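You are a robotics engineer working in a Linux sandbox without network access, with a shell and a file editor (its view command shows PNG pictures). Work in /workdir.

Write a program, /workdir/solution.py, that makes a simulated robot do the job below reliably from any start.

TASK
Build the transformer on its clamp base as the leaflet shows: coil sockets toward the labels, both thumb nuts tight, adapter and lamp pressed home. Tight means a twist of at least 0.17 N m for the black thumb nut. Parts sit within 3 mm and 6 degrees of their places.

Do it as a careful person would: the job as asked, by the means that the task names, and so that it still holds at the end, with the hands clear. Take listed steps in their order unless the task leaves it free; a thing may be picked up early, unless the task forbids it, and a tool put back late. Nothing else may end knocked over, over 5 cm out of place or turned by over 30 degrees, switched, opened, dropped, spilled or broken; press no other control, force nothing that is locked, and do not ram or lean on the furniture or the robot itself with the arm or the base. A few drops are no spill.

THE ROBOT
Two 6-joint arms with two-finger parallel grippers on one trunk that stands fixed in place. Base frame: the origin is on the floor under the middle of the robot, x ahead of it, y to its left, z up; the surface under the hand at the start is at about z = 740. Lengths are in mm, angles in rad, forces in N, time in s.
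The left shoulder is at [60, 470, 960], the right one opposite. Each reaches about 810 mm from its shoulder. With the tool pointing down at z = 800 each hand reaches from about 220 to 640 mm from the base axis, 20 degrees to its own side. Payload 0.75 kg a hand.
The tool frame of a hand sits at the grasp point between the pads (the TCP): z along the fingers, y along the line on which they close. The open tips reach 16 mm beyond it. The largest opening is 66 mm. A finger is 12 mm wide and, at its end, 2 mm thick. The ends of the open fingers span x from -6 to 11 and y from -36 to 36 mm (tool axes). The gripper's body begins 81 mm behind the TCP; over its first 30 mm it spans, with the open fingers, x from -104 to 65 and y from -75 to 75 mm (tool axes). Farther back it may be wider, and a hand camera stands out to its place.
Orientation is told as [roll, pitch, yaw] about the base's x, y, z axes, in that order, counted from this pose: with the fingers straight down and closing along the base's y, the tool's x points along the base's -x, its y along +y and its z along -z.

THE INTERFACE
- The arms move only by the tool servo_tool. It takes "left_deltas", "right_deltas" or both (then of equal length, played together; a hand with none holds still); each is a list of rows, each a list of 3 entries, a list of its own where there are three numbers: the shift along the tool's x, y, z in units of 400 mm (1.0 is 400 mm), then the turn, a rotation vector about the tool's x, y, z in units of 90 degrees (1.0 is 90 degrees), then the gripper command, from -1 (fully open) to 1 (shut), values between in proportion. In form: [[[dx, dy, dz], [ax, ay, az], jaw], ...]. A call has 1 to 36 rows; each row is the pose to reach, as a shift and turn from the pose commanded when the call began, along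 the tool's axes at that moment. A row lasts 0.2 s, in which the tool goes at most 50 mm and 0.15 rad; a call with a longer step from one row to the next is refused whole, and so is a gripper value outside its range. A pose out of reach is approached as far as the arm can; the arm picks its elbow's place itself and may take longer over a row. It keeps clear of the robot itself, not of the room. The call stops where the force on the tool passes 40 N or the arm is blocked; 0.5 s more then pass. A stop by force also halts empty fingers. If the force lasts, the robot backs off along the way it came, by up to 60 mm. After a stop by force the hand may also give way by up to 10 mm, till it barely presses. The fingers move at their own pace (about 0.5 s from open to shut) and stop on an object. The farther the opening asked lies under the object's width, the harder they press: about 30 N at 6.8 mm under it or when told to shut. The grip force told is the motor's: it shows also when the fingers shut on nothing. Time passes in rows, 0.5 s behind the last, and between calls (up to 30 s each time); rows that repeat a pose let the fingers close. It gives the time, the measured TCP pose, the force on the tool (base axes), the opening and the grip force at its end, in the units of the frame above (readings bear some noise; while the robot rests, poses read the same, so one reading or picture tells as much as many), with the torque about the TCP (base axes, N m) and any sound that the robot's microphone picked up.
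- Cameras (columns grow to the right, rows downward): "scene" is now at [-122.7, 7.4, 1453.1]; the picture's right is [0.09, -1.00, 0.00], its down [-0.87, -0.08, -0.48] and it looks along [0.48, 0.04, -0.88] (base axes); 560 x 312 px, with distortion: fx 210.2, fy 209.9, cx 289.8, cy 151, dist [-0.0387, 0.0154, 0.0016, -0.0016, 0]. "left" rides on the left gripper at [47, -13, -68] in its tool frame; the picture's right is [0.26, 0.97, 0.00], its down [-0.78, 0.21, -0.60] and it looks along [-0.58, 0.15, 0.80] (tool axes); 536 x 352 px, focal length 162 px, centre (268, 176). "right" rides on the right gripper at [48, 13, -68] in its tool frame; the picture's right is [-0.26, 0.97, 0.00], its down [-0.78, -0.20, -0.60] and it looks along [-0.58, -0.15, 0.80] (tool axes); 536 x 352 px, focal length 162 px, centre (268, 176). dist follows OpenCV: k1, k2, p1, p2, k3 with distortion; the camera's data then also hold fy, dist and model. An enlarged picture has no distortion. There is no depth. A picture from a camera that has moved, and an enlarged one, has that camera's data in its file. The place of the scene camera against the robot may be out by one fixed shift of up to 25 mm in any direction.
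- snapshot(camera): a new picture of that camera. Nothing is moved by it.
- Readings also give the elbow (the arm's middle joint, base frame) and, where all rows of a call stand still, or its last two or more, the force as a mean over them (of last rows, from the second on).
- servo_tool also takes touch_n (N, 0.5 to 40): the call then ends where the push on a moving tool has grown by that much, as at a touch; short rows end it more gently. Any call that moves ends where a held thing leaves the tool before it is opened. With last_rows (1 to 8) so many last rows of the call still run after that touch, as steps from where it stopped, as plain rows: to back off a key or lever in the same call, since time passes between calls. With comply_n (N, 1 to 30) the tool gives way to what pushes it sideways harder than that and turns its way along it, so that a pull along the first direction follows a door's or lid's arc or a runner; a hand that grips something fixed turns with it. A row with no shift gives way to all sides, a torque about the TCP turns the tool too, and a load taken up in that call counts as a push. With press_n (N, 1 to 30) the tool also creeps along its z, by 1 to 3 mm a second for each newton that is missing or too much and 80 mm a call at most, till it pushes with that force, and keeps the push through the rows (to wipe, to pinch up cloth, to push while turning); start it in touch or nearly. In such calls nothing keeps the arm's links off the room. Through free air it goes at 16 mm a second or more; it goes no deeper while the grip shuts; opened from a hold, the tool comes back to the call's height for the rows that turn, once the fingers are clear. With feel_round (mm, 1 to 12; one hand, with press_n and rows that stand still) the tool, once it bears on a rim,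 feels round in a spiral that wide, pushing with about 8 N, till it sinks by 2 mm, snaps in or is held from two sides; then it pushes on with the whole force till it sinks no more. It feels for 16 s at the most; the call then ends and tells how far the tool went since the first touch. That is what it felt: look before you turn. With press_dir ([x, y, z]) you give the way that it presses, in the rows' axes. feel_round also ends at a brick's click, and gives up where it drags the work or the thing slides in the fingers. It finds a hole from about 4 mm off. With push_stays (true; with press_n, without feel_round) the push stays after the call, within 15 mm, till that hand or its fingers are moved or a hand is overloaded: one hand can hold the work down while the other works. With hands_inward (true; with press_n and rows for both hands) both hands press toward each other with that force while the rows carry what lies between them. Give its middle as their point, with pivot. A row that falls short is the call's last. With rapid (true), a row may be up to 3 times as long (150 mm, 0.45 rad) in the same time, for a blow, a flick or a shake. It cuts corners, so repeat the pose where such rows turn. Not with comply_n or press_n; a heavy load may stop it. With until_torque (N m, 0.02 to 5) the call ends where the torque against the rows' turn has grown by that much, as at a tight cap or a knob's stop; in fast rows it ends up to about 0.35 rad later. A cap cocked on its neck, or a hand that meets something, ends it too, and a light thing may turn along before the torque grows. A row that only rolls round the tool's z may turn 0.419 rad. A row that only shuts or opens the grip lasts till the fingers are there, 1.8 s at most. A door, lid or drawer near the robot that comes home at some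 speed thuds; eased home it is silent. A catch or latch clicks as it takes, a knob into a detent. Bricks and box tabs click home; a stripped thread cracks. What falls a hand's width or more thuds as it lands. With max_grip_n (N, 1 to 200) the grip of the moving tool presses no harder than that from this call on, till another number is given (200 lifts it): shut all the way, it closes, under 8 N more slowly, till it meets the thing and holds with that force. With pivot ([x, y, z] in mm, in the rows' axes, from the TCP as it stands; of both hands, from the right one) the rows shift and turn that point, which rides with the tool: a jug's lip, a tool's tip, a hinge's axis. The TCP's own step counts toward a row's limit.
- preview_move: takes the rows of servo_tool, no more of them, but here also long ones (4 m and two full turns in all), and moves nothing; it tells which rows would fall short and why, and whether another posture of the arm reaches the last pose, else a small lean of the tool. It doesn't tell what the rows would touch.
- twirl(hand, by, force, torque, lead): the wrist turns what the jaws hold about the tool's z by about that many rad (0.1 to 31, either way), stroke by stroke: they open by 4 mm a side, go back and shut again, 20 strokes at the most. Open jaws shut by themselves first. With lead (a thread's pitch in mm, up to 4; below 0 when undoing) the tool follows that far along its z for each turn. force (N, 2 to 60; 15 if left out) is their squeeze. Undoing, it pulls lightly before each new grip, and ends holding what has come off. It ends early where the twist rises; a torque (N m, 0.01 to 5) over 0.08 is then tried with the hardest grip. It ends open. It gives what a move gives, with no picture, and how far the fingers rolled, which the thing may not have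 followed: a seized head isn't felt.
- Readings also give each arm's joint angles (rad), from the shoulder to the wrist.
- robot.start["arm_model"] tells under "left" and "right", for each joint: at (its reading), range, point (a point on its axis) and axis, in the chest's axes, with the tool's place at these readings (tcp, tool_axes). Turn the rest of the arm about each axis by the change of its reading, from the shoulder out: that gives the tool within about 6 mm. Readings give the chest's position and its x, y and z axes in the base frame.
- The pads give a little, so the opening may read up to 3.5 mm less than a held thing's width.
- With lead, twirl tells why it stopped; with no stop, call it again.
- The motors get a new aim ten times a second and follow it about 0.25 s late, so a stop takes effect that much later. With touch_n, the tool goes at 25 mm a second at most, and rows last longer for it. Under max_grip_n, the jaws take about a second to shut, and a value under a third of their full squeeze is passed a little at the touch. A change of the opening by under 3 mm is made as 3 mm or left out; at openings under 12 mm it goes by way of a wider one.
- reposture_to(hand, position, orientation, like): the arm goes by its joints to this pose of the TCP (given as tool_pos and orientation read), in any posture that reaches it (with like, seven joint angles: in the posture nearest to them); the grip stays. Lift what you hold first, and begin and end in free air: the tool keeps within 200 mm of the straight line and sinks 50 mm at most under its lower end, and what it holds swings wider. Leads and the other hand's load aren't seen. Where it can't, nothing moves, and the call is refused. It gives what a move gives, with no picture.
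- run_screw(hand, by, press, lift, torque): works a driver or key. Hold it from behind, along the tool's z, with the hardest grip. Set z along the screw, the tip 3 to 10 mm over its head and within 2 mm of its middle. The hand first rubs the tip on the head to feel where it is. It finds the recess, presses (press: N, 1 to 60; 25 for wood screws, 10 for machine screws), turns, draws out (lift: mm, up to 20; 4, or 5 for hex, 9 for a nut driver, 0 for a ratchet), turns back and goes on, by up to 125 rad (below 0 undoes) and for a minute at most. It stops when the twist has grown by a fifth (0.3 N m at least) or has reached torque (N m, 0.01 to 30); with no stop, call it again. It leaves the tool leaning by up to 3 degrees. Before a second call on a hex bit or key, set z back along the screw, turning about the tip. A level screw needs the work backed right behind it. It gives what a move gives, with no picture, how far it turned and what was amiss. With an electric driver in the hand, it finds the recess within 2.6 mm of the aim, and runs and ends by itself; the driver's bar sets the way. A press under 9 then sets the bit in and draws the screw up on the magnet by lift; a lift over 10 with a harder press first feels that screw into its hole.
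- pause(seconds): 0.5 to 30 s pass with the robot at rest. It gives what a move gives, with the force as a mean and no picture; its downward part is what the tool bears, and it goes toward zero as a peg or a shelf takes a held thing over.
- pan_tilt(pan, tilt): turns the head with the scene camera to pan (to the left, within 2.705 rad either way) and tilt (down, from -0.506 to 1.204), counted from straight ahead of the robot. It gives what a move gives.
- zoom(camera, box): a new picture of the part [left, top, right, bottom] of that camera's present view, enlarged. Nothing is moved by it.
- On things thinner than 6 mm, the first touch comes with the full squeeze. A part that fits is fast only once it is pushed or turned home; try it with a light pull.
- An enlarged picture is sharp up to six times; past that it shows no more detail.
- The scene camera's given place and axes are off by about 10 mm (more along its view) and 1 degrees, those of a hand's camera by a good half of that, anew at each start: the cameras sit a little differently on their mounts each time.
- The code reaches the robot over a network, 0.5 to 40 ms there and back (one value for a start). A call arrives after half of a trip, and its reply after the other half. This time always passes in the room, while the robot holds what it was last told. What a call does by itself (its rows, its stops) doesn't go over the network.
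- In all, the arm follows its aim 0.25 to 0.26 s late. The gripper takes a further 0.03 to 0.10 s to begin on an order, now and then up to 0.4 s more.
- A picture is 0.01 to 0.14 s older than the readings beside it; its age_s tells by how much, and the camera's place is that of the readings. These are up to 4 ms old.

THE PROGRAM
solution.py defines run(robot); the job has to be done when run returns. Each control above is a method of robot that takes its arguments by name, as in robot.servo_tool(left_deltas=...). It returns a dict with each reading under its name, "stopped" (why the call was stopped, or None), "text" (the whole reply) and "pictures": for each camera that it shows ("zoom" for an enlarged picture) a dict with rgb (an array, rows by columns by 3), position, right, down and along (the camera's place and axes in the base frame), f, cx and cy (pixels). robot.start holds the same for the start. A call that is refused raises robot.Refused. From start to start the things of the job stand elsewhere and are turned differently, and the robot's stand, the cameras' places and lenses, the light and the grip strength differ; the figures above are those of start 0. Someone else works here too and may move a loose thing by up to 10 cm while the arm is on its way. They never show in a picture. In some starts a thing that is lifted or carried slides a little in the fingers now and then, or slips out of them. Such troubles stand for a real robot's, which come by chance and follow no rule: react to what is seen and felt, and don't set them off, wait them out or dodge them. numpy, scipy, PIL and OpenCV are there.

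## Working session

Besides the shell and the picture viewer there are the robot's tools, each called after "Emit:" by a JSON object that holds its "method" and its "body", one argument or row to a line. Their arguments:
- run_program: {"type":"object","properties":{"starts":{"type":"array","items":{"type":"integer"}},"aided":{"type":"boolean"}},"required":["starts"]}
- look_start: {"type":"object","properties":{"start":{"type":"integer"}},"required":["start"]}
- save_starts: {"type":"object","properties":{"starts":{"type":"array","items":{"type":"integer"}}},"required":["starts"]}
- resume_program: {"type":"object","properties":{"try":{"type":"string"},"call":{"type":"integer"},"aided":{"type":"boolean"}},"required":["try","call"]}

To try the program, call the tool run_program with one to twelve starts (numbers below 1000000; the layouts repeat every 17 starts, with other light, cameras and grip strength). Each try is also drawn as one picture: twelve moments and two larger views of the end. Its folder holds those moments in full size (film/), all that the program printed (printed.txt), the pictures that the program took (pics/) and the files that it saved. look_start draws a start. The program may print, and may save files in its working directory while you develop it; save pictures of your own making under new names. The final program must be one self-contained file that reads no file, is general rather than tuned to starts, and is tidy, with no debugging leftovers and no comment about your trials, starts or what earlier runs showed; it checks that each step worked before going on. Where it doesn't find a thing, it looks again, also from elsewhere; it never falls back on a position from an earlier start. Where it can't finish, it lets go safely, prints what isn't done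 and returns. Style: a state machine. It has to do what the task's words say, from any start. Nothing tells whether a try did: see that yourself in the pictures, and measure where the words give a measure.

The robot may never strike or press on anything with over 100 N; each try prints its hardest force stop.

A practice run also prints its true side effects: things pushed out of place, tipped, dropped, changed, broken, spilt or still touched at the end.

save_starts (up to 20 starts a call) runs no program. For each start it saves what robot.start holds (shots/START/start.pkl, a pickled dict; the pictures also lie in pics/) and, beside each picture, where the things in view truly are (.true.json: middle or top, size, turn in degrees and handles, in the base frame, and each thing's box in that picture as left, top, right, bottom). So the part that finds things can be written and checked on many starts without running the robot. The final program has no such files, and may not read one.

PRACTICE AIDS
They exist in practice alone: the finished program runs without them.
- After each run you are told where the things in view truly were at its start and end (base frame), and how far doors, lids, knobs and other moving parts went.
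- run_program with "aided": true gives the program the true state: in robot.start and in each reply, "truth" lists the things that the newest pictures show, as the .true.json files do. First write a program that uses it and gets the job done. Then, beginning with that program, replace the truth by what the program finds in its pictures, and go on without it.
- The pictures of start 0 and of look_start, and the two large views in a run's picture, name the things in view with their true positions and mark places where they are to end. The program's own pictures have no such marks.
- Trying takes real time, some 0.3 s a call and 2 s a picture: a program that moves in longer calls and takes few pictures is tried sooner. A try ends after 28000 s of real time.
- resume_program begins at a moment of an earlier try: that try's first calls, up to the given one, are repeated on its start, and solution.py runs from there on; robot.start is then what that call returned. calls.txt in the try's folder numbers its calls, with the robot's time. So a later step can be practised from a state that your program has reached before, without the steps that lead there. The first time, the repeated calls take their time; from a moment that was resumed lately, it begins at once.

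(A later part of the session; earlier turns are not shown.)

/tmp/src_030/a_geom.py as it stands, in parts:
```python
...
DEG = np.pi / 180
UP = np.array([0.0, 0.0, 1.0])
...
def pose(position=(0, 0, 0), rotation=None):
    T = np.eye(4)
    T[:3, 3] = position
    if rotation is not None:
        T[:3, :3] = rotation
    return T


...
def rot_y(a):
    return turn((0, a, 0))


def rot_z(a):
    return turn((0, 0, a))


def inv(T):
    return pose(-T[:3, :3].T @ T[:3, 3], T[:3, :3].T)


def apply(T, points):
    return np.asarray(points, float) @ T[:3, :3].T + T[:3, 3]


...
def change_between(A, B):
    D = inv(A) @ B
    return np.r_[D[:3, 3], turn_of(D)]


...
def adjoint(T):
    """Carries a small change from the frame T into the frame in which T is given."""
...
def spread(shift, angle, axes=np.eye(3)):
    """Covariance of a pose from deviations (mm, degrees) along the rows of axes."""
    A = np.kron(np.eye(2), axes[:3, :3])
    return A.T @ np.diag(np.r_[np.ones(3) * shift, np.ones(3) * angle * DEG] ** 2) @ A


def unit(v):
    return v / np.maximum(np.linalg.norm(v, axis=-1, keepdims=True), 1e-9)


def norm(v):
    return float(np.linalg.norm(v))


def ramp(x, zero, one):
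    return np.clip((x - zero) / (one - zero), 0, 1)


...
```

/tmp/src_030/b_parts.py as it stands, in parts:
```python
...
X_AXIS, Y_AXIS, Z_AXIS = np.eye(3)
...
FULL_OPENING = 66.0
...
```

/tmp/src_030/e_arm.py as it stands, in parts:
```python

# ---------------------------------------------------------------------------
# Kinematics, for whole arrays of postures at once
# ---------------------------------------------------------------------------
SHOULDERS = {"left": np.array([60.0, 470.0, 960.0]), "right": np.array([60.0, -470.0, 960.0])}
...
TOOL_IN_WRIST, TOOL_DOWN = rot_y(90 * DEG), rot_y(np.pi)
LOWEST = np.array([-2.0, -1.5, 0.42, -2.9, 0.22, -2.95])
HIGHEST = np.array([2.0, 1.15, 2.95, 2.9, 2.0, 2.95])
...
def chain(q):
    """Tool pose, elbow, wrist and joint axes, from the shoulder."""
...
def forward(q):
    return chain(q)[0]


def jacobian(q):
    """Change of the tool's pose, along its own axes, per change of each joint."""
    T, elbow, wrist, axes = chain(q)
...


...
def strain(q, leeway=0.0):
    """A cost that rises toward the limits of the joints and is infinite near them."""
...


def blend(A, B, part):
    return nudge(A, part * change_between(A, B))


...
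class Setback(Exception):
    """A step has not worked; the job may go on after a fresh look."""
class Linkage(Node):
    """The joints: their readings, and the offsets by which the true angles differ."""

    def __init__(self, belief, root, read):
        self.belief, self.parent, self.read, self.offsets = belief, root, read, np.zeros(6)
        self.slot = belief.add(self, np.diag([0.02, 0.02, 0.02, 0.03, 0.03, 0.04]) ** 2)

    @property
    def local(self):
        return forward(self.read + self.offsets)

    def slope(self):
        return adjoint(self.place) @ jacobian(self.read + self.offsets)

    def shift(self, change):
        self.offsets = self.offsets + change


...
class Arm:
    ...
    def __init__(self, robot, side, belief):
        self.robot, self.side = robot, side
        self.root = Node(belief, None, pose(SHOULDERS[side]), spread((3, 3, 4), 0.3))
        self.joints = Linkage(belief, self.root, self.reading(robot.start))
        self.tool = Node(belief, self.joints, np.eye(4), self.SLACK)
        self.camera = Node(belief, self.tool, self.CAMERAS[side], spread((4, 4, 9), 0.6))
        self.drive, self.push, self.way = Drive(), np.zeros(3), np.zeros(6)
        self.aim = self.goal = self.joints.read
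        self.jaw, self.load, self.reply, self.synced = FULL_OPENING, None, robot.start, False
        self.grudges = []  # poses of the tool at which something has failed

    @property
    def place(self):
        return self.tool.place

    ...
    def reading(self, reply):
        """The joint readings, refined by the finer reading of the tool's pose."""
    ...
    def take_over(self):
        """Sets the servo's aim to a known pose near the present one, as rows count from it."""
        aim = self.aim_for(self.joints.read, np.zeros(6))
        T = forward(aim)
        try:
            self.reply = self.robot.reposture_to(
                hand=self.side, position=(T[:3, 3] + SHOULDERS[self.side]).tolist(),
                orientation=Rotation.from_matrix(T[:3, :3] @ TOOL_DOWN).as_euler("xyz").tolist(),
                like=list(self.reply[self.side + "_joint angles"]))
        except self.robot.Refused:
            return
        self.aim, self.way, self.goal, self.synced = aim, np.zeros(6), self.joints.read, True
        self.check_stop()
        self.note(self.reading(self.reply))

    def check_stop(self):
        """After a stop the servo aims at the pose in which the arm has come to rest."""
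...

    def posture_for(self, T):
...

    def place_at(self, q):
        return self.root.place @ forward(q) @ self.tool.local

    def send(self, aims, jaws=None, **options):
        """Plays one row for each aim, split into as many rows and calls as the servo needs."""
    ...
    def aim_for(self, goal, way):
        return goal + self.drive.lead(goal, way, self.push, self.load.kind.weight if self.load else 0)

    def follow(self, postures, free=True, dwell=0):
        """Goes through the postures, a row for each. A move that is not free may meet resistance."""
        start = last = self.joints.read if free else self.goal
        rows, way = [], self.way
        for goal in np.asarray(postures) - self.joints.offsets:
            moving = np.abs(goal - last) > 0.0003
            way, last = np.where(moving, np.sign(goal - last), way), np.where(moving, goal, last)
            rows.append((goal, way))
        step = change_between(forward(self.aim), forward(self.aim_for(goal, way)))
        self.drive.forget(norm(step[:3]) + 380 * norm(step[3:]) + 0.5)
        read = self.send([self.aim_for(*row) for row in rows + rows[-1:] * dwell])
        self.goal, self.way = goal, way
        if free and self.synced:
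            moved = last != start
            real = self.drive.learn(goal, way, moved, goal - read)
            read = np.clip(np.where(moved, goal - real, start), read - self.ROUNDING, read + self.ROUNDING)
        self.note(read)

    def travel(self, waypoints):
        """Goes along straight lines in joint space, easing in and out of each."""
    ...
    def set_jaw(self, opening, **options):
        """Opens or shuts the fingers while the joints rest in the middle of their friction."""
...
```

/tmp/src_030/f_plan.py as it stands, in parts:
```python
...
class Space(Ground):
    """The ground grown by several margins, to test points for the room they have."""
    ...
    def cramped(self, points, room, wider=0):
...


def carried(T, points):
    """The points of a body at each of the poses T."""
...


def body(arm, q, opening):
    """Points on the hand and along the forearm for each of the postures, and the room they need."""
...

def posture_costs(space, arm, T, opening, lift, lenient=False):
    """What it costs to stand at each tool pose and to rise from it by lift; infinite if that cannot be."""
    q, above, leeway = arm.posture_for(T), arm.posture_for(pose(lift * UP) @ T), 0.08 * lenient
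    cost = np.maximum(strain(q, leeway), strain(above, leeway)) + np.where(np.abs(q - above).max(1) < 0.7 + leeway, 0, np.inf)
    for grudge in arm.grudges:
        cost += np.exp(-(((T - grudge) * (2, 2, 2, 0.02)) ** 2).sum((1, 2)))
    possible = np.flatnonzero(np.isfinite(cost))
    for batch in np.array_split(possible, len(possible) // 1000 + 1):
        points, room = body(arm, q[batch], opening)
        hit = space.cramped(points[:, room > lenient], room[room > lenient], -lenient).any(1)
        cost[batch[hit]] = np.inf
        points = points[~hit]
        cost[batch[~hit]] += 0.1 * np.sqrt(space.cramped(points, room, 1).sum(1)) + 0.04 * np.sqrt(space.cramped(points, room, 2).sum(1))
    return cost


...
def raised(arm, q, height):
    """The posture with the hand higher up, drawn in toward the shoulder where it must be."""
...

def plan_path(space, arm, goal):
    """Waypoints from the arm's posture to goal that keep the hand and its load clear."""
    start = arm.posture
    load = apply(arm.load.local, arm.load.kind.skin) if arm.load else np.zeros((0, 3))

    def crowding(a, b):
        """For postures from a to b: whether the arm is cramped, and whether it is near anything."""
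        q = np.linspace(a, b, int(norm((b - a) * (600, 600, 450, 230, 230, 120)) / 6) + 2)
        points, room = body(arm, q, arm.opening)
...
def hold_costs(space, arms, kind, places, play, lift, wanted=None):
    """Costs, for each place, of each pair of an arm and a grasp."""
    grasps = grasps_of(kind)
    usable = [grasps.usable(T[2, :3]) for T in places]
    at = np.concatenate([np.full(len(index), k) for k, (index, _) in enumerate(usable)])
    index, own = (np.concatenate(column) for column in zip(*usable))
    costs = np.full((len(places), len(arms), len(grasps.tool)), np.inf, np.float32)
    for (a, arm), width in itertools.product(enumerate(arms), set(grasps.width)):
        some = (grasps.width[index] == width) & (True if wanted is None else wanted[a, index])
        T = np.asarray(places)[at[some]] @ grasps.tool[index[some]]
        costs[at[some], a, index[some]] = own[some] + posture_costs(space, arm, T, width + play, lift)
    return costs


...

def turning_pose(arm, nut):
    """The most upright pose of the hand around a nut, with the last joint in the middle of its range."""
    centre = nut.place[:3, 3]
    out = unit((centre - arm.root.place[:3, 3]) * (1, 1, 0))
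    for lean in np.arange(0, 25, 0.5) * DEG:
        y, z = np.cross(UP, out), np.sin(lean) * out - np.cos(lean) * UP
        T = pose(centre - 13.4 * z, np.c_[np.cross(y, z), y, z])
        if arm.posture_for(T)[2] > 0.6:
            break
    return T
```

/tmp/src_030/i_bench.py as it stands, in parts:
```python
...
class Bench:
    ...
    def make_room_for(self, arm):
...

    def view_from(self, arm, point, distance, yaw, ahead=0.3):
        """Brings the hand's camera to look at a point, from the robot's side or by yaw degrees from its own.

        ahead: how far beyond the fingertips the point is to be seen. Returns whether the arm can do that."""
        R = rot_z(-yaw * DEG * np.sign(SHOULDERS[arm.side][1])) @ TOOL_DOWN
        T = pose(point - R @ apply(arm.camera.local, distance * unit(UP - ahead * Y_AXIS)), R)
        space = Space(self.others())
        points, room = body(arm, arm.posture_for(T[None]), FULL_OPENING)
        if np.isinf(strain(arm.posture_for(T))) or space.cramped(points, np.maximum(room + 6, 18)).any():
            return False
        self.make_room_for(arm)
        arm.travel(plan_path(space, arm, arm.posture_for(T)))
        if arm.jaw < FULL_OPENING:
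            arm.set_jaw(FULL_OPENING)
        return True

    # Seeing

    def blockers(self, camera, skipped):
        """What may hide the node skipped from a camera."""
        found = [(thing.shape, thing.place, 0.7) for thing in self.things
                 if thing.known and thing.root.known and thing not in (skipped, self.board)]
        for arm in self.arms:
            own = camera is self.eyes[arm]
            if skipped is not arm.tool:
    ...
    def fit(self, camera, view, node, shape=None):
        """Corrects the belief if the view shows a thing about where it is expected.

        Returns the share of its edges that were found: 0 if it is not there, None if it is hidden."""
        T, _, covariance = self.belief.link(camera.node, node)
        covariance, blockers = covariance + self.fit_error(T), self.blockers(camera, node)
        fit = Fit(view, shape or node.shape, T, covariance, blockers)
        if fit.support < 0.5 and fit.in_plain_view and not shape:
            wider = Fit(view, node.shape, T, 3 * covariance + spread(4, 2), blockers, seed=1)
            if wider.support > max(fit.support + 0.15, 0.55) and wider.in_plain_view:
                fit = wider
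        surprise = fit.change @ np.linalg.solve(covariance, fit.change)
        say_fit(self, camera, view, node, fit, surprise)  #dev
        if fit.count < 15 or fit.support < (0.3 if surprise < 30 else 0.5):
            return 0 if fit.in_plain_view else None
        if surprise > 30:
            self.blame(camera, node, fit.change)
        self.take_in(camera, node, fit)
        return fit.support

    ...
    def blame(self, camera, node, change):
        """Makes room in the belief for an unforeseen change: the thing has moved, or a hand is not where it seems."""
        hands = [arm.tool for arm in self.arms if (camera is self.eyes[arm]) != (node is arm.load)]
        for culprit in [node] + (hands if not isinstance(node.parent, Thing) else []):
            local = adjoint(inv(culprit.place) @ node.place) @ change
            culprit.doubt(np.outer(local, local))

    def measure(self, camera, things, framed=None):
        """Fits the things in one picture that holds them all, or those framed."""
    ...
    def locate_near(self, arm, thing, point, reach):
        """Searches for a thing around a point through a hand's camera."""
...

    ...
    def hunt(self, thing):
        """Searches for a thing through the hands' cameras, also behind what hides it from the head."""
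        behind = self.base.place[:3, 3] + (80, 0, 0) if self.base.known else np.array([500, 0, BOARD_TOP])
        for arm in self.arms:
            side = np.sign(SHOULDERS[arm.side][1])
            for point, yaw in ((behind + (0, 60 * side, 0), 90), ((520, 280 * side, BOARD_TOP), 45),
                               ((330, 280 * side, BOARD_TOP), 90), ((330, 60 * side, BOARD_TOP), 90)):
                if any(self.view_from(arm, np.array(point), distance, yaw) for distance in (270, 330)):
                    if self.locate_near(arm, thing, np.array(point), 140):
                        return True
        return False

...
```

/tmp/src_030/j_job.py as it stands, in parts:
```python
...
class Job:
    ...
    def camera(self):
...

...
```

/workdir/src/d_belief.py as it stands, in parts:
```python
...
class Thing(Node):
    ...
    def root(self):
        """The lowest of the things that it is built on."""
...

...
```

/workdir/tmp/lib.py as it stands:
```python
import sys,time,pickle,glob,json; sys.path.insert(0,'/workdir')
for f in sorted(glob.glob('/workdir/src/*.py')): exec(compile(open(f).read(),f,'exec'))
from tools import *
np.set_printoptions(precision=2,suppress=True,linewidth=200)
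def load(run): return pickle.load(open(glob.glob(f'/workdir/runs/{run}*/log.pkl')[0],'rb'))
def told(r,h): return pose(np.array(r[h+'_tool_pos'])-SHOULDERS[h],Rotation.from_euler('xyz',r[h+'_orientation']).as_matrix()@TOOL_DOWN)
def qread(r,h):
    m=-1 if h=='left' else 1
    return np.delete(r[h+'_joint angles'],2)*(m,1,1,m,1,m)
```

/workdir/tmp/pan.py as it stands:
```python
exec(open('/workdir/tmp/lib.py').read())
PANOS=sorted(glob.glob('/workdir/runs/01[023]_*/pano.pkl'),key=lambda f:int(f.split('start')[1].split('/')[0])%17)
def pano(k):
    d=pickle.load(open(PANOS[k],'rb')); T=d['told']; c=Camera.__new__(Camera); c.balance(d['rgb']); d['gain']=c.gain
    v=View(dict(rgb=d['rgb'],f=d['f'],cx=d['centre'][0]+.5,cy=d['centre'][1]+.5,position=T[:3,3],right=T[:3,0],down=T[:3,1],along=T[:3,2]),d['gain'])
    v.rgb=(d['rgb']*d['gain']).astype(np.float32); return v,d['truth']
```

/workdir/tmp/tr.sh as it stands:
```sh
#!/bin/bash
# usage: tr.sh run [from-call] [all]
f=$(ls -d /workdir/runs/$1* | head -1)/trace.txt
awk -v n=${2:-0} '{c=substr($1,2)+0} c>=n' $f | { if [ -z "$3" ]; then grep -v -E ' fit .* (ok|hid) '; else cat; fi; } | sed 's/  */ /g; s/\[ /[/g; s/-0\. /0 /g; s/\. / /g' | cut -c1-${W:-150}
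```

```bash
cd /workdir && cat tmp/lib2.py; cat tmp/tplan.py; cat tmp/tdet.py; ls shots | head -30; ls runs | tr '\n' ' '
```

```text
import os
exec(open('/workdir/tmp/lib.py').read())
say=lambda *a:None
def rundir(run): return glob.glob(f'/workdir/runs/{run}*')[0]
def picture(run,call):
    d=rundir(run); log=load(run); z=[i for i,l in enumerate(log) if l[0]=='zoom']
    files=sorted(glob.glob(d+'/pics/*_zoom.png'),key=lambda f:int(os.path.basename(f).split('_')[0]))
    files=files[len(files)-len(z):]
    p=dict(log[call][2]['pictures']['zoom']); p['rgb']=cv2.imread(files[z.index(call)])[...,::-1]; return p
def fitcase(run,name):
    c=pickle.load(open(f'{rundir(run)}/fits/{name}.pkl','rb')); v=View(picture(run,c['call']),c['gain'])
    bl=[(globals()[n].shape if isinstance(n,str) and isinstance(globals()[n],Kind) else globals()[n] if isinstance(n,str) else fingers(round(n)),T,m) for n,T,m in c['blockers']]
    return c,v,bl
def dq(c): return np.r_[c[:3], c[3:] / DEG].round(1)
def pq(T): return np.r_[T[:3, 3], turn_of(T) / DEG].round(1)
def draw(view,fits,k=1.5):
    im = np.clip(view.rgb, 0, 255).astype(np.uint8)[..., ::-1]
    im = cv2.resize(cv2.LUT(im, (255 * (np.arange(256) / 255) ** .7).astype(np.uint8)), None, fx=k, fy=k, interpolation=cv2.INTER_CUBIC)
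    for f in fits:
        if not hasattr(f, 'edge'): continue
        for p, w in zip(view.project(apply(f.T, f.edge.local)), f.weight):
            x, y = ((p + .5) * k - .5).round().astype(int)
            cv2.rectangle(im, (x, y), (x + 1, y + 1), (0, 255, 0) if w > .5 else (255, 0, 255), -1)
    return im
def ck(run,call=None):
    fs=sorted(glob.glob(rundir(run)+'/ck_*')); f=fs[-1] if call is None else [f for f in fs if int(os.path.basename(f).split('_')[1])<=call][-1]
    class U(pickle.Unpickler):
        def persistent_load(self, i): return None if i in('robot','none') else globals()[i[2:]]
    return U(open(f,'rb')).load()
import time,json,pickle,sys
for f in 'a_geom b_parts c_vision d_belief e_arm f_plan'.split(): exec(compile(open(f'/workdir/src/{f}.py').read(),f,'exec'))
np.set_printoptions(precision=2,suppress=True,linewidth=200)
class Step:
    def __init__(s,part,base,off,depth): s.part,s.depth=part,depth; s.goal=base.place@pose(off)
    def grudges(s,g,a): return 0
    def awkwardness(s,T):
        if s.part.kind is NUT: lean=np.arccos(np.clip(-T[:,2,2],-1,1))/DEG; return np.where(lean<16,lean/5,np.inf)
        return np.zeros(len(T))
NAMES={'horseshoe core':CORE,'iron yoke':YOKE,'clamp bar':BAR,'blue coil':BLUE_COIL,'red coil':RED_COIL,'black thumb nut':NUT,'coax adapter':ADAPTER,'white lamp module':LAMP,'clamp base':BASE,'transformer kit board':BOARD,'transformer leaflet':LEAFLET}
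def layout(s,flip=1):
    st=pickle.load(open(f'shots/{s}/start.pkl','rb')); rb=type('R',(),dict(start=st)); B=Belief(); arms=[Arm(rb,h,B) for h in('left','right')]
    th=[]
    for t in json.load(open(f'shots/{s}/pics/000_scene.true.json'))['things']:
        if t['name'] not in NAMES: continue
        k=NAMES[t['name']]; x=Thing(B,t['name'],k); R=rot_z(t['yaw']*DEG)@(rot_x(flip*90*DEG) if t['tilt']>45 else LEVEL)
        x.local=pose(t['centre']-R@k.shape.middle,R); th.append(x)
        if k is BOARD: x.local[2,3]=749
        if k is BASE: x.local[2,3]=749
    G=Ground([t for t in th if t.kind is BOARD])
    for t in th:
        if t.kind not in (BOARD,BASE,LEAFLET) and not (t.kind is ADAPTER and t.local[2,2]>.9): t.local=G.settle(t.kind,t.local)[0]
    return arms,th
if __name__=='__main__':
  for s in map(int,sys.argv[2:]):
    arms,th=layout(s,int(sys.argv[1])); get=lambda k:[t for t in th if t.kind is k]; base=get(BASE)[0]; nuts=sorted(get(NUT),key=lambda t:-t.place[1,3])
    steps=[Step(get(CORE)[0],base,(0,0,47),19),Step(get(BLUE_COIL)[0],base,(-35,0,54),50),Step(get(RED_COIL)[0],base,(35,0,54),50),Step(get(YOKE)[0],base,(0,0,92),0),Step(get(BAR)[0],base,(0,0,108),25),Step(nuts[0],base,(-82,0,121),15),Step(nuts[1],base,(82,0,121),15),Step(get(ADAPTER)[0],base,(-35,-36.5,65.5),15),Step(get(LAMP)[0],base,(35,-36.5,65.5),15)]
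    out=[];t0=time.time()
    for st in steps:
        txt=st.part.name.split()[-1][:4]+':'
        for k in range(4):
            sp=Space([t for t in th if t is not st.part]); tr=plan_transfer(sp,arms,st)
            if tr is None: txt+='FAIL'; break
            A=st.part.place@tr.grasp; st.part.local=tr.rest if tr.rest is not None else st.goal@pose(rotation=tr.twin); Z=st.part.place@tr.grasp
            f=lambda T:'%d%s'%(np.arccos(min(1,-T[2,2]))/DEG,'^' if T[2,0]>.05 else 'v' if T[2,0]<-.05 else '')
            txt+=tr.arm.side[0].upper()+f(A)+'>'+f(Z)+' '
            if tr.rest is None: break
        st.part.local=st.goal; out.append(txt)
    print(s,round(time.time()-t0),'s',' '.join(out),flush=True)
exec(open('/workdir/tmp/pan.py').read())
KINDS=[('transformer kit board',BOARD),('transformer leaflet',LEAFLET),('clamp base',BASE),('red coil',RED_COIL),('blue coil',BLUE_COIL),('clamp bar',BAR),('horseshoe core',CORE),('iron yoke',YOKE),('white lamp module',LAMP),('coax adapter',ADAPTER),('black thumb nut',NUT),('black thumb nut',NUT)]
FLOOR=spread(0.2,0.2)
def detect(k):
    v,truth=pano(k); B=Belief(); cam=Node(B,None,v.told,spread(12,1.2)); known=[]; fits=[]; out=[]
    for name,kind in KINDS:
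        t0=time.time(); th=Thing(B,name,kind); eye=cam.place
        bl=[(o.shape,inv(eye)@o.place,1.0) for o in known if o.kind is not BOARD]
        S=Search(v,eye,kind,Ground([o for o in known if o.kind is not LEAFLET]),bl)
        fav=[(known[0].place@s,spread((2,2,.3),(.5,.5,2))) for s in STORAGE.get(kind,[])]
        r=S.best(B.link(None,cam)[2] if kind is BOARD else spread(.5,.05),fav)
        if r[1] is None: out.append((name,0,None,0)); continue
        th.put(None,r[1],r[2]); T,H,C=B.link(cam,th); f=Fit(v,kind.shape,T,C,bl); B.correct(H,f.information,f.pull,FLOOR)
        if kind is BASE and th.place[:3,1]@known[0].place[:3,1]<0: known[0].flip(rot_z(np.pi))
        known.append(th); fits.append(f); out.append((name,r[0],th,f.support))
    base=known[2].place; tb=[t for t in truth if t['name']=='transformer kit board'] or [t for t in json.load(open(f'shots/{k}/pics/000_scene.true.json'))['things'] if t['name']=='transformer kit board']
    E=pose(np.r_[tb[0]['centre'][:2],749],rot_z(-90*DEG)); b=known[0].place
    if b[1,0]>0: b=b@pose(rotation=rot_z(np.pi))
    E=E@inv(b); txt=''
    tt=json.load(open(f'shots/{k}/pics/000_scene.true.json'))['things']
    for name,rate,th,sup in out:
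        c=[t for t in tt if t['name']==name]; txt+=f' {name.split()[-1][:3]} {rate:.1f}'
        if th and c:
            T=E@th.place; m=apply(T,th.shape.middle); t=min(c,key=lambda t:norm(m-t['centre'])); d=norm(m-t['centre'])
            tilt=np.arccos(T[2,2])/DEG
            txt+=f'/{d:.0f}'+(f'!t{tilt:.0f}:{t["tilt"]}' if abs(tilt-t['tilt'])>4 and th.kind is not YOKE else '')
    print(k,txt,flush=True)
    pickle.dump([(th.name,E@th.place) for th in known],open(f'tmp/found{k}.pkl','wb'))
    return v,fits
if __name__=='__main__':
    ims=[]
    for k in map(int,sys.argv[1:]):
        t0=time.time(); v,fits=detect(k); ims.append(draw(v,fits,1.0)[:620,150:1400])
    print(time.time()-t0); sheet(ims,'tmp/a.png',1,1.0)
0
1
10
11
12
13
14
15
16
2
3
4
5
6
7
8
9
002_start1 003_start0 004_start0 005_start0 006_start14 007_start10 007_start3 007_start7 008_start0 008_start4 008_start8 009_start0 009_start4 010_start0 010_start1 011_start0 012_start19 012_start20 012_start21 012_start22 012_start23 012_start24 012_start25 012_start26 013_start27 013_start28 013_start29 013_start30 013_start31 013_start32 013_start33 014_start23 014_start28 015_start28 016_start2 017_start2 018_start2 018_start28 019_start28 020_start0 021_start0 022_start0 023_start0 024_start0 025_start0 026_start0 027_start0 028_start0 029_start0 029_start2 029_start7 029_start9 030_start0 030_start2 030_start7 030_start9 031_start2 
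```

```bash
cd /workdir && cat tmp/lib.py | head -40; python - <<'E'
import json,numpy as np
for s in range(17):
    tt=json.load(open(f'shots/{s}/pics/000_scene.true.json'))['things']
    o=''
    for n in('horseshoe core','clamp base','iron yoke'):
        t=[t for t in tt if t['name']==n][0]; c=np.array(t['centre'])
        o+=f" | {n.split()[1]} {c.round(0)} y{t['yaw']:.0f} t{t['tilt']:.0f} rL{np.hypot(c[0]-60,c[1]-470):.0f} rR{np.hypot(c[0]-60,c[1]+470):.0f}"
    print(s,o)
E
rm -f tmp/a.png; python - <<'E'
import cv2,numpy as np
ims=[cv2.resize(cv2.imread(f'/workdir/shots/{s}/pics/000_scene.png')[20:200,150:430],None,fx=2.6,fy=2.6,interpolation=cv2.INTER_CUBIC) for s in (3,4,10,15)]
cv2.imwrite('/workdir/tmp/a.png',np.vstack([np.hstack(ims[:2]),np.hstack(ims[2:])]))
E
```

```text
import sys,time,pickle,glob,json; sys.path.insert(0,'/workdir')
for f in sorted(glob.glob('/workdir/src/*.py')): exec(compile(open(f).read(),f,'exec'))
from tools import *
np.set_printoptions(precision=2,suppress=True,linewidth=200)
def load(run): return pickle.load(open(glob.glob(f'/workdir/runs/{run}*/log.pkl')[0],'rb'))
def told(r,h): return pose(np.array(r[h+'_tool_pos'])-SHOULDERS[h],Rotation.from_euler('xyz',r[h+'_orientation']).as_matrix()@TOOL_DOWN)
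def qread(r,h):
    m=-1 if h=='left' else 1
    return np.delete(r[h+'_joint angles'],2)*(m,1,1,m,1,m)
0  | core [450. 265. 784.] y-90 t0 rL441 rR832 | base [445.  70. 813.] y-90 t0 rL555 rR663 | yoke [334. 255. 759.] y29 t0 rL348 rR775
1  | core [308.  -2. 775.] y85 t0 rL533 rR530 | base [495.  20. 813.] y-90 t0 rL626 rR655 | yoke [640. 185. 750.] y-91 t90 rL646 rR875
2  | core [500. 215. 784.] y-90 t0 rL509 rR814 | base [495.  20. 813.] y-90 t0 rL626 rR655 | yoke [323. 224. 750.] y-76 t0 rL360 rR742
3  | core [613. -40. 750.] y-87 t90 rL752 rR701 | base [445. -30. 813.] y-90 t0 rL631 rR585 | yoke [408. 176. 759.] y161 t0 rL456 rR734
4  | core [617. 148. 750.] y93 t90 rL643 rR832 | base [445.  70. 813.] y-90 t0 rL555 rR663 | yoke [412. 285. 759.] y-108 t0 rL398 rR833
5  | core [400. 315. 784.] y-90 t0 rL374 rR855 | base [395. 120. 813.] y-90 t0 rL484 rR678 | yoke [275. 347. 759.] y105 t0 rL248 rR845
6  | core [431. 292. 784.] y91 t0 rL411 rR848 | base [445.  70. 813.] y-90 t0 rL555 rR663 | yoke [326. 249. 759.] y22 t0 rL346 rR767
7  | core [324. 245. 784.] y-14 t0 rL347 rR762 | base [445.  70. 813.] y-90 t0 rL555 rR663 | yoke [273.  64. 750.] y95 t90 rL458 rR575
8  | core [452. 256. 784.] y8 t0 rL447 rR825 | base [445.  70. 813.] y-90 t0 rL555 rR663 | yoke [301. 202. 759.] y-106 t0 rL360 rR714
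9  | core [450. 265. 784.] y-90 t0 rL441 rR832 | base [445.  70. 813.] y-90 t0 rL555 rR663 | yoke [333. 288. 759.] y-32 t0 rL328 rR806
10  | core [634. 253. 775.] y89 t0 rL614 rR923 | base [495. 120. 813.] y-90 t0 rL558 rR733 | yoke [490. 316. 759.] y33 t0 rL457 rR896
11  | core [566. 278. 784.] y85 t0 rL541 rR903 | base [445.  70. 813.] y-90 t0 rL555 rR663 | yoke [303. 257. 759.] y114 t0 rL323 rR767
12  | core [471. 265. 784.] y-94 t0 rL459 rR842 | base [445.  70. 813.] y-90 t0 rL555 rR663 | yoke [375. 265. 759.] y-90 t0 rL376 rR800
13  | core [450. 265. 784.] y-90 t0 rL441 rR832 | base [445.  70. 813.] y-90 t0 rL555 rR663 | yoke [314. 242. 759.] y110 t0 rL341 rR756
14  | core [305. 121. 784.] y-93 t0 rL426 rR640 | base [445. -30. 813.] y-90 t0 rL631 rR585 | yoke [598.  86. 750.] y-94 t90 rL661 rR774
15  | core [620. 308. 750.] y87 t90 rL583 rR959 | base [445.  70. 813.] y-90 t0 rL555 rR663 | yoke [397. 285. 759.] y-73 t0 rL384 rR827
16  | core [524. 212. 784.] y106 t0 rL531 rR825 | base [495.  20. 813.] y-90 t0 rL626 rR655 | yoke [397. 241. 759.] y-172 t0 rL407 rR787
```

View /workdir/tmp/a.png

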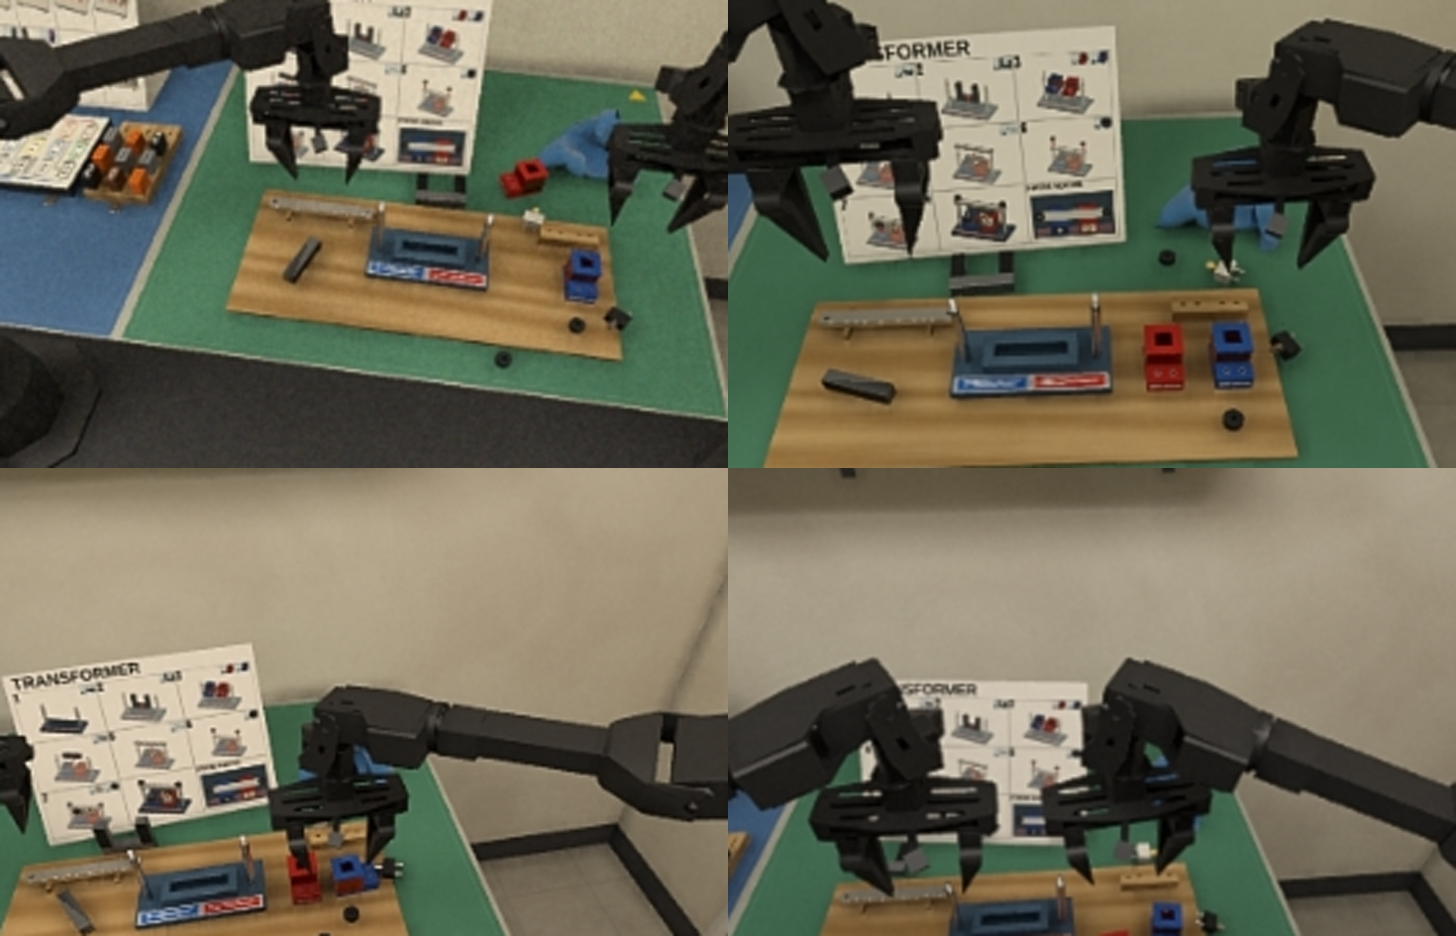

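```bash
cd /workdir && python - <<'E'
import re
def sub(f, a, b, n=1):
    s=open(f).read(); assert s.count(a)>=1, (f,a); assert n!=1 or s.count(a)==1, (f,a,s.count(a)); open(f,'w').write(s.replace(a,b))
f='src/e_arm.py'
sub(f,'''def blend(A, B, part):''','''def burden(q, weight):
    """The torque in N m that the arm's own weight and a load put on the shoulder."""
    T, elbow, wrist, axes = chain(q)
    moment = 8.6 * elbow + 11.8 * wrist + (6.2 + weight) * T[..., :3, 3]
    return (np.cross(UP, moment) * axes[..., 1, :]).sum(-1) / 1000


def with_shoulder_at(angle, q):
    """A posture that puts the tool where q does, and tilts it as little as the shoulder's angle allows."""
    T, others, weights = forward(q), [0, 2, 3, 4, 5], np.array([1, 1, 1, 40, 40, 40])
    held = q + (angle - q[1]) * np.array([0, 1, -1.5, 0, 0.5, 0])
    for _ in range(5):
        J = jacobian(held)[:, others] * weights[:, None]
        held[others] += np.linalg.lstsq(J, change_between(forward(held), T) * weights, rcond=None)[0]
        held[others] = np.clip(held, np.minimum(LOWEST, q), np.maximum(HIGHEST, q))[others]
    return held


def blend(A, B, part):''')
sub(f,'np.diag([0.02, 0.02, 0.02, 0.03, 0.03, 0.04]) ** 2','np.diag([0.008, 0.008, 0.008, 0.025, 0.025, 0.045]) ** 2')
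sub(f,'spread((3, 3, 4), 0.3))','spread((2, 2, 3), 0.15))')
sub(f,'''        self.grudges = []  # poses of the tool at which something has failed
''','''        self.strength = 14.3  # N m: under a greater burden the shoulder holds, but cannot rise
        self.grudges = []  # poses of the tool at which something has failed
        self.sounds = ""
''')
sub(f,'''    @property
    def twist(self):''','''    @property
    def weight(self):
        return self.load.kind.weight if self.load else 0

    @property
    def twist(self):''')
sub(f,'''    def place_at(self, q):''','''    def overloaded(self, q):
        return burden(q, self.weight) > self.strength

    def within_strength(self, last, q):
        """The posture q, or the next best one if the shoulder cannot rise to it from the posture last."""
        return with_shoulder_at(last[1], q) if q[1] < last[1] and self.overloaded(last) else q

    def place_at(self, q):''')
sub(f,'''            self.check_stop()
        return self.reading(self.reply)
''','''            self.sounds += str(self.reply.get("heard", ""))
            self.check_stop()
        return self.reading(self.reply)
''')
sub(f,'self.push, self.load.kind.weight if self.load else 0)','self.push, self.weight)')
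sub(f,'''        for goal in np.asarray(postures) - self.joints.offsets:
            moving''','''        for q in postures:
            goal = self.within_strength(last + self.joints.offsets, q) - self.joints.offsets
            moving''')
sub(f,'''        read = self.send([self.aim_for(*row) for row in rows + rows[-1:] * dwell])
''','''        try:
            read = self.send([self.aim_for(*row) for row in rows + rows[-1:] * dwell])
        except Setback:
            if goal[1] < self.joints.read[1] - 0.02 and burden(self.posture, self.weight) > 13.4:
                self.strength = min(self.strength, burden(self.posture, self.weight) - 0.3)
            raise
''')

f='src/f_plan.py'
sub(f,'''def posture_costs(space, arm, T, opening, lift, lenient=False):''','''def posture_costs(space, arm, T, weight, opening, lift, lenient=False):''')
sub(f,'''    for grudge in arm.grudges:
''','''    cost += 0.7 * np.maximum(burden(q, weight) - arm.strength + 0.3, 0)
    for grudge in arm.grudges:
''')
sub(f,'posture_costs(space, arm, T, width + play, lift)','posture_costs(space, arm, T, kind.weight, width + play, lift)')
s=open(f).read()
a=s.index('def plan_path'); b=s.index('# ---------------------------------------------------------------------------\n# Choosing a grasp')
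s=s[:a]+'''def folding(arm, q, shoulder, random, daring):
    """Waypoints from q that fold the hand in under the arm, so that the shoulder can rise to an angle."""
    swung = q + random.normal(0, 0.3 * daring) * np.array([1, 0, 0, 0, 0, 0])
    folded = np.array([swung[0], q[1], 0.5, 0, HIGHEST[4], np.clip(q[5] + random.normal(0, daring), -2.8, 2.8)])
    while burden(folded, arm.weight) > arm.strength - 0.2:
        folded[2] += 0.03
    return [swung, folded, folded + max(q[1] - shoulder, 0.3) * np.array([0, -1, 1, 0, 0, 0])]


def plan_path(space, arm, goal):
    """Waypoints from the arm's posture to goal that keep the hand and its load clear."""
    start = arm.posture
    load = apply(arm.load.local, arm.load.kind.skin) if arm.load else np.zeros((0, 3))
    if start[1] - goal[1] < 0.07:
        goal = arm.within_strength(start, goal)

    def crowding(a, b):
        """For postures from a to b: whether the arm is cramped, and whether it is near anything."""
        q = np.linspace(a, b, int(norm((b - a) * (600, 600, 450, 230, 230, 120)) / 6) + 2)
        points, room = body(arm, q, arm.opening)
        points = np.concatenate([points, carried(arm.root.place @ forward(q), load)], 1)
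        room = np.r_[room, np.ones(len(load))]
        return space.cramped(points, room, -1).any(1), space.cramped(points, np.maximum(room + 6, 12)).any(1)

    def too_heavy(a, b):
        return (a[1] - b[1]) * arm.overloaded(np.linspace(a, b, 12)).mean() > 0.01

    def clear(way):
        return not any(too_heavy(a, b) or crowding(a, b)[1].any() for a, b in zip(way, way[1:]))

    def exits(q, leaving):
        """Lists of waypoints that lead from q into the open."""
        found = [] if crowding(q, q)[1][0] else [[q]]
        way = [q]
        for height in (25, 55, 95, 145, 205):
            above = raised(arm, q, height)
            if leaving:
                above = arm.within_strength(q, above)
            elif arm.overloaded(q):
                above = above if above[1] < q[1] else with_shoulder_at(q[1], above)
            way = way + [above]
            hit, near = crowding(way[-2], way[-1])
            if hit[2:].any():
                break
            if not near[-1]:
                straight = not crowding(q, way[-1])[0][2:].any() and height < 60
                found.append([q, way[-1]] if straight else [q, way[1], way[-1]] if len(way) < 5 else [q, way[2], way[-1]])
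        return found

    def length(way):
        return sum(norm((b - a) * (500, 500, 300, 200, 200, 120)) + 40 for a, b in zip(way, way[1:]))

    if length([start, goal]) < 130 and not too_heavy(start, goal) and not crowding(start, goal)[0].any():
        return [goal]
    pairs = sorted(itertools.product(exits(start, True), exits(goal, False)), key=lambda p: length(p[0] + p[1][::-1]))
    for out, into in pairs:
        if clear([out[-1], into[-1]]):
            return out[1:] + into[::-1]
    random = np.random.default_rng(0)
    for attempt in range(400 if pairs else 0):
        out, into = pairs[random.integers(len(pairs))]
        a, b, daring = out[-1], into[-1], 0.5 + attempt / 130
        if arm.overloaded(a) and (attempt % 2 or b[1] < a[1]):
            vias = folding(arm, a, b[1], random, daring)
        else:
            detour = random.normal((0, -0.3, 0.15, 0, 0, 0), (0.2, 0.25, 0.25, 0.4, 0.4, 0.5)) * daring
            vias = [np.clip((a + b) / 2 + detour, LOWEST + 0.1, HIGHEST - 0.1)]
        if clear([a, *vias, b]):
            return out[1:] + vias + into[::-1]
    raise Setback(f"no free path for the {arm.side} arm")


'''+s[b:]
a=s.index('def turning_pose')
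s=s[:a]+'''def turning_pose(arm, nut):
    """The hand around a nut, as upright as the arm's reach allows, with the last joint in the middle of its range."""
    centre = nut.place[:3, 3]
    out = unit((centre - arm.root.place[:3, 3]) * (1, 1, 0))
    leans, y = np.arange(0, 30, 0.25) * DEG, np.cross(UP, out)
    axes = np.outer(np.sin(leans), out) - np.outer(np.cos(leans), UP)
    poses = np.array([pose(centre - 13.4 * z, np.c_[np.cross(y, z), y, z]) for z in axes])
    return poses[np.argmin((leans / (15 * DEG)) ** 2 + 4 * ramp(arm.posture_for(poses)[:, 2], 0.85, 0.3) ** 2)]
'''
open(f,'w').write(s)

f='src/i_bench.py'
s=open(f).read()
a=s.index('    def view_from'); b=s.index('    # Seeing')
s=s[:a]+'''    def view_from(self, arm, point, distance, yaw, leans=(0, 15, 30, 45), ahead=0.3):
        """Brings the hand's camera to look at a point, from the robot's side or by yaw degrees from its own.

        leans: tilts of the hand to try.  ahead: how far beyond the fingertips the point is to be seen.
        Returns whether the arm can do that."""
        space = Space(self.others())
        for farther, lean in itertools.product((1, 1.25, 1.6), leans):
            R = rot_z(-yaw * DEG * np.sign(SHOULDERS[arm.side][1])) @ rot_y(-lean * DEG) @ TOOL_DOWN
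            q = arm.posture_for(pose(point - R @ apply(arm.camera.local, farther * distance * unit(UP - ahead * Y_AXIS)), R))
            points, room = body(arm, q[None], FULL_OPENING)
            if strain(q) < 0.8 and not space.cramped(points, np.maximum(room + 6, 18)).any():
                self.make_room_for(arm)
                arm.travel(plan_path(space, arm, q))
                if arm.jaw < FULL_OPENING:
                    arm.set_jaw(FULL_OPENING)
                return True
        return False

'''+s[b:]
open(f,'w').write(s)
sub(f,'''        if fit.count < 15 or fit.support < (0.3 if surprise < 30 else 0.5):
            return 0 if fit.in_plain_view else None
        if surprise > 30:
''','''        if fit.count < 15 or fit.support < np.interp(surprise, (30, 100), (0.3, 0.5)):
            return 0 if fit.in_plain_view else None
        if surprise > 30:
            if fit.count < 120 and fit.visible < 0.6:
                return None
''')
sub(f,'''            local = adjoint(inv(culprit.place) @ node.place) @ change
''','''            local = adjoint(inv(culprit.place) @ node.place) @ change
            if culprit in (self.board, self.leaflet, self.base):
                local[2:5] = 0
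''')
sub(f,'''                if any(self.view_from(arm, np.array(point), distance, yaw) for distance in (270, 330)):
                    if self.locate_near(arm, thing, np.array(point), 140):
                        return True
''','''                if self.view_from(arm, np.array(point), 270, yaw) and self.locate_near(arm, thing, np.array(point), 140):
                    return True
''')
E
sed -n 1,12p tmp/pan.py
```

```text
exec(open('/workdir/tmp/lib.py').read())
PANOS=sorted(glob.glob('/workdir/runs/01[023]_*/pano.pkl'),key=lambda f:int(f.split('start')[1].split('/')[0])%17)
def pano(k):
    d=pickle.load(open(PANOS[k],'rb')); T=d['told']; c=Camera.__new__(Camera); c.balance(d['rgb']); d['gain']=c.gain
    v=View(dict(rgb=d['rgb'],f=d['f'],cx=d['centre'][0]+.5,cy=d['centre'][1]+.5,position=T[:3,3],right=T[:3,0],down=T[:3,1],along=T[:3,2]),d['gain'])
    v.rgb=(d['rgb']*d['gain']).astype(np.float32); return v,d['truth']
```

```bash
cd /workdir && for s in 0 2 7 9; do echo "== $s"; grep SETBACK runs/030_start$s/trace.txt | cut -c1-110 | head -24; done; W=140 tmp/tr.sh 030_start0 | grep -n "push\|stroke\|tighten" | head -40
```

```text
== 0
[130 168s] SETBACK blue coil it has come down on the rim
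[172 214s] SETBACK red coil the right arm was stopped: stopped in row 6 (right hand): the held thing left the 
[309 360s] SETBACK bar it has come down on the rim
[878 896s] SETBACK thumb nut the right arm was stopped: stopped in row 6 (right hand): the held thing left the
[941 941s] SETBACK thumb nut the right arm was stopped: stopped in row 7 (right hand): the force on the tool p
[942 943s] SETBACK thumb nut the right arm was stopped: stopped in row 5 (right hand): the held thing left the
[978 976s] SETBACK thumb nut the right arm was stopped: stopped in row 6 (right hand): the held thing left the
[1021 1016s] SETBACK adapter no way to take it to its place
[1031 1021s] SETBACK adapter no way to take it to its place
[1098 1089s] SETBACK adapter it has come down on the rim
[1117 1099s] SETBACK adapter it has come down on the rim
[1136 1109s] SETBACK adapter it has come down on the rim
[1205 1183s] SETBACK lamp no way to take it to its place
[1248 1220s] SETBACK lamp it does not go down
== 2
[98 124s] SETBACK core no free path for the left arm
[99 126s] SETBACK core the left arm was stopped: stopped in row 4 (left hand): the force on the tool passed it
[100 128s] SETBACK core the left arm was stopped: stopped in row 5 (left hand): the force on the tool passed i
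[105 133s] SETBACK core the left arm was stopped: stopped in row 7 (left hand): the arm was blocked; the comma
[110 138s] SETBACK core the left arm was stopped: stopped in row 7 (left hand): the force on the tool passed i
[115 142s] SETBACK core the left arm was stopped: stopped in row 5 (left hand): the force on the tool passed i
[192 220s] SETBACK core no free path for the left arm
[251 271s] SETBACK core the left arm was stopped: stopped in row 2 (left hand): the force on the tool passed i
[301 316s] SETBACK core the left arm was stopped: stopped in row 5 (left hand): the force on the tool passed i
[306 320s] SETBACK core the left arm was stopped: stopped in row 4 (left hand): the force on the tool passed i
[311 324s] SETBACK core the left arm was stopped: stopped in row 4 (left hand): the force on the tool passed i
[316 328s] SETBACK core the left arm was stopped: stopped in row 6 (left hand): the force on the tool passed i
[321 333s] SETBACK core the left arm was stopped: stopped in row 5 (left hand): the force on the tool passed i
== 7
[190 261s] SETBACK yoke it is not where it was
[210 279s] SETBACK yoke it is not where it was
[932 940s] SETBACK thumb nut the right arm was stopped: stopped in row 6 (right hand): the held thing left the
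[966 969s] SETBACK thumb nut the right arm was stopped: stopped in row 6 (right hand): the held thing left the
[1018 1006s] SETBACK thumb nut the right arm was stopped: stopped in row 6 (right hand): the held thing left t
[1062 1034s] SETBACK thumb nut no free path for the right arm
[1063 1036s] SETBACK thumb nut the right arm was stopped: stopped in row 3 (right hand): the held thing left t
[1106 1065s] SETBACK thumb nut the right arm was stopped: stopped in row 6 (right hand): the held thing left t
== 9
[51 75s] SETBACK core the left arm was stopped: stopped in row 4 (left hand): the held thing left the tool; th
[319 389s] SETBACK thumb nut it does not go down
[338 400s] SETBACK thumb nut it has come down on the rim
[357 410s] SETBACK thumb nut it has come down on the rim
[678 729s] SETBACK thumb nut it is not between the fingers
[723 767s] SETBACK thumb nut the right arm was stopped: stopped in row 4 (right hand): the force on the tool p
[724 770s] SETBACK thumb nut the right arm was stopped: stopped in row 7 (right hand): the arm was blocked; th
[749 796s] SETBACK thumb nut the right arm was stopped: stopped in row 6 (right hand): the held thing left the
[774 822s] SETBACK thumb nut the right arm was stopped: stopped in row 6 (right hand): the held thing left the
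[810 856s] SETBACK thumb nut the right arm was stopped: stopped in row 4 (right hand): the force on the tool p
[811 858s] SETBACK thumb nut the right arm was stopped: stopped in row 5 (right hand): the held thing left the
[835 882s] SETBACK thumb nut the right arm was stopped: stopped in row 6 (right hand): the held thing left the
[868 916s] SETBACK thumb nut the right arm was stopped: stopped in row 4 (right hand): the held thing left the
[900 947s] SETBACK thumb nut the right arm was stopped: stopped in row 5 (right hand): the held thing left the
[930 979s] SETBACK thumb nut the right arm was stopped: stopped in row 7 (right hand): the held thing left the
[1273 1262s] SETBACK adapter it does not go down
202:[386 445s] stroke twist 0.08 24.1 h 4.2 T[0 0 6.] y218 t0
203:[396 457s] stroke twist 0.02 22.8 h 3.9 T[0 0 4.] y6 t0
204:[408 470s] stroke twist 0.07 22.6 h 3.3 T[0 0 4.] y141 t0
205:[422 484s] stroke twist 0.08 22.6 h 2.4 T[0 0 4.] y-84 t0
206:[432 495s] stroke twist 0.07 22.6 h 2.0 T[0 0 4.] y49 t0
207:[440 503s] == tighten (665)
208:[459 517s] tighten [0.06 0.06 0.06 0.07 0.1 0.05 0.08 0.1 0.06 0.08 0.1 0.09 0.06 -0.02] 22.2 None h 1.1 T[0 0 2.] y256 t0
209:[479 533s] tighten [0.02 -0.02 0.01 0 0.07 0.08 0.09 0.02 0.05 0.07 0.1 0.1 0.16 0.06] 23.8 None h 0.7 T[0 0 2.] y95 t0
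210:[501 551s] tighten [0.08 0.09 0.09 0.04 0.08 0.09 0.05 0.05 0.04 0.08 0.05 0.06 0 0.06] 22.2 None h 1.7 T[0 0 2.] y-58 t0
211:[521 568s] tighten [0.03 0.04 0.04 0.01 0.02 0.02 0.01 0.06 0 0.04 0.02 0.06 0.02 0.04] 23.8 None h 1.3 T[0 -1 2.] y142 t0
212:[543 586s] tighten [0.02 0.08 0.08 0.09 0.09 0.08 0.03 0.03 0.09 0.02 0.07 0.07 0.05 0.02] 22.2 None h 1.1 T[0 0 0.] y-12 t0
213:[565 603s] tighten [0.1 0.1 0.09 0.08 0.01 0.07 0.09 0.03 0.06 0.04 0.06 0.07 0.05 0.03] 23.8 None h 0.3 T[0 -1 0.] y187 t0
214:[586 620s] tighten [0.08 0 0.05 0.03 0.05 0.07 0.08 0.11 0.13 0.12 0.27 0.27 0.32 0.38 0.52] 22.3 None h -0.0 T[0 -1 0.] y57 t0
238:[644 686s] stroke twist 0.04 23.4 h 4.7 T[0 0 6.] y184 t0
239:[654 698s] stroke twist 0.05 22.6 h 4.3 T[0 0 4.] y-41 t0
240:[668 713s] stroke twist 0.04 22.8 h 3.4 T[0 0 4.] y93 t0
241:[680 726s] stroke twist 0.06 22.8 h 2.7 T[0 0 4.] y227 t0
242:[696 742s] stroke twist 0.1 22.9 h 2.1 T[0 0 4.] y1 t0
243:[708 751s] == tighten (1031)
244:[727 765s] tighten [0.05 0.03 0.04 0.02 0.08 0.07 0.06 0.1 0.09 0.09 0.06 0.08 0.01 0.06] 22.6 None h 1.4 T[0 0 2.] y210 t0
245:[747 782s] tighten [0.05 0.04 0.05 0.08 0.08 0.06 0.08 0.05 0.09 0.06 0.08 0.03 0.07 0.07] 24.0 None h 1.2 T[0 0 2.] y46 t0
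246:[769 800s] tighten [0.02 0.03 0.09 0.02 0.06 0.06 0.07 0.07 0.09 0.03 0.06 0.05 0.05 0.06] 22.3 None h 0.6 T[0 0 2.] y255 t0
247:[791 817s] tighten [0.02 0.07 0.04 0 0.05 0.05 0.08 0.03 0.09 0.09 0.07 0.07 0.09 0.07] 22.9 None h 0.0 T[0 0 2.] y80 t0
248:[811 833s] tighten [0.03 0.03 0.07 0.07 0.05 0.06 0.01 0.08 0.03 0.06 0.1 0.05 0.06 0.03] 24.1 None h -0.4 T[0 0 0.] y-82 t0
249:[829 848s] tighten [0.04 0.02 0.01 0.03 0.04 0.02 0.06 0.03 0.04 0.06 0.03 0.05 0.08 0.06] 22.3 None h -0.5 T[0 -1 0.] y120 t0
250:[852 868s] tighten [0.04 0.03 0.05 0.02 0.11 0.14 0.23 0.28 0.33 0.33 0.27 0.2 0.15 0.05 0.35 0.39 0.44] 22.6 None h -1.0 T[0 1 0.] y24 t0
328:[1003 1001s] == tighten (1541)
329:[1016 1010s] tighten [0.36 0.31 0.2 0.13 0.15 0.41 0.33 0.56] 21.1 None h -2.0 T[0 0 0.] y17 t0
425:[1190 1170s] push 6 [-1.8, 1.6, 0.3] None T[1 1 5.] y1 t0
427:[1193 1171s] push 12 [-0.1, 3.5, 14.4] None T[1 1 4.] y1 t0
429:[1196 1172s] push 18 [3.1, 0.2, 18.1] None T[1 1 3.] y1 t1
431:[1199 1174s] push 24 [5.9, -9.2, 8.8] snap T[0 0 -1.] y1 t1
472:[1271 1233s] push 6 [-0.8, 3.6, 8.9] None T[3 1 5.] y182 t2
474:[1274 1234s] push 12 [2.5, -6.0, 14.4] None T[3 1 5.] y181 t1
476:[1277 1235s] push 18 [5.4, -10.7, 17.9] None T[2 0 3.] y181 t1
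478:[1280 1237s] push 24 [7.9, -15.1, 9.6] snap T[0 -1 -1.] y181 t2
```

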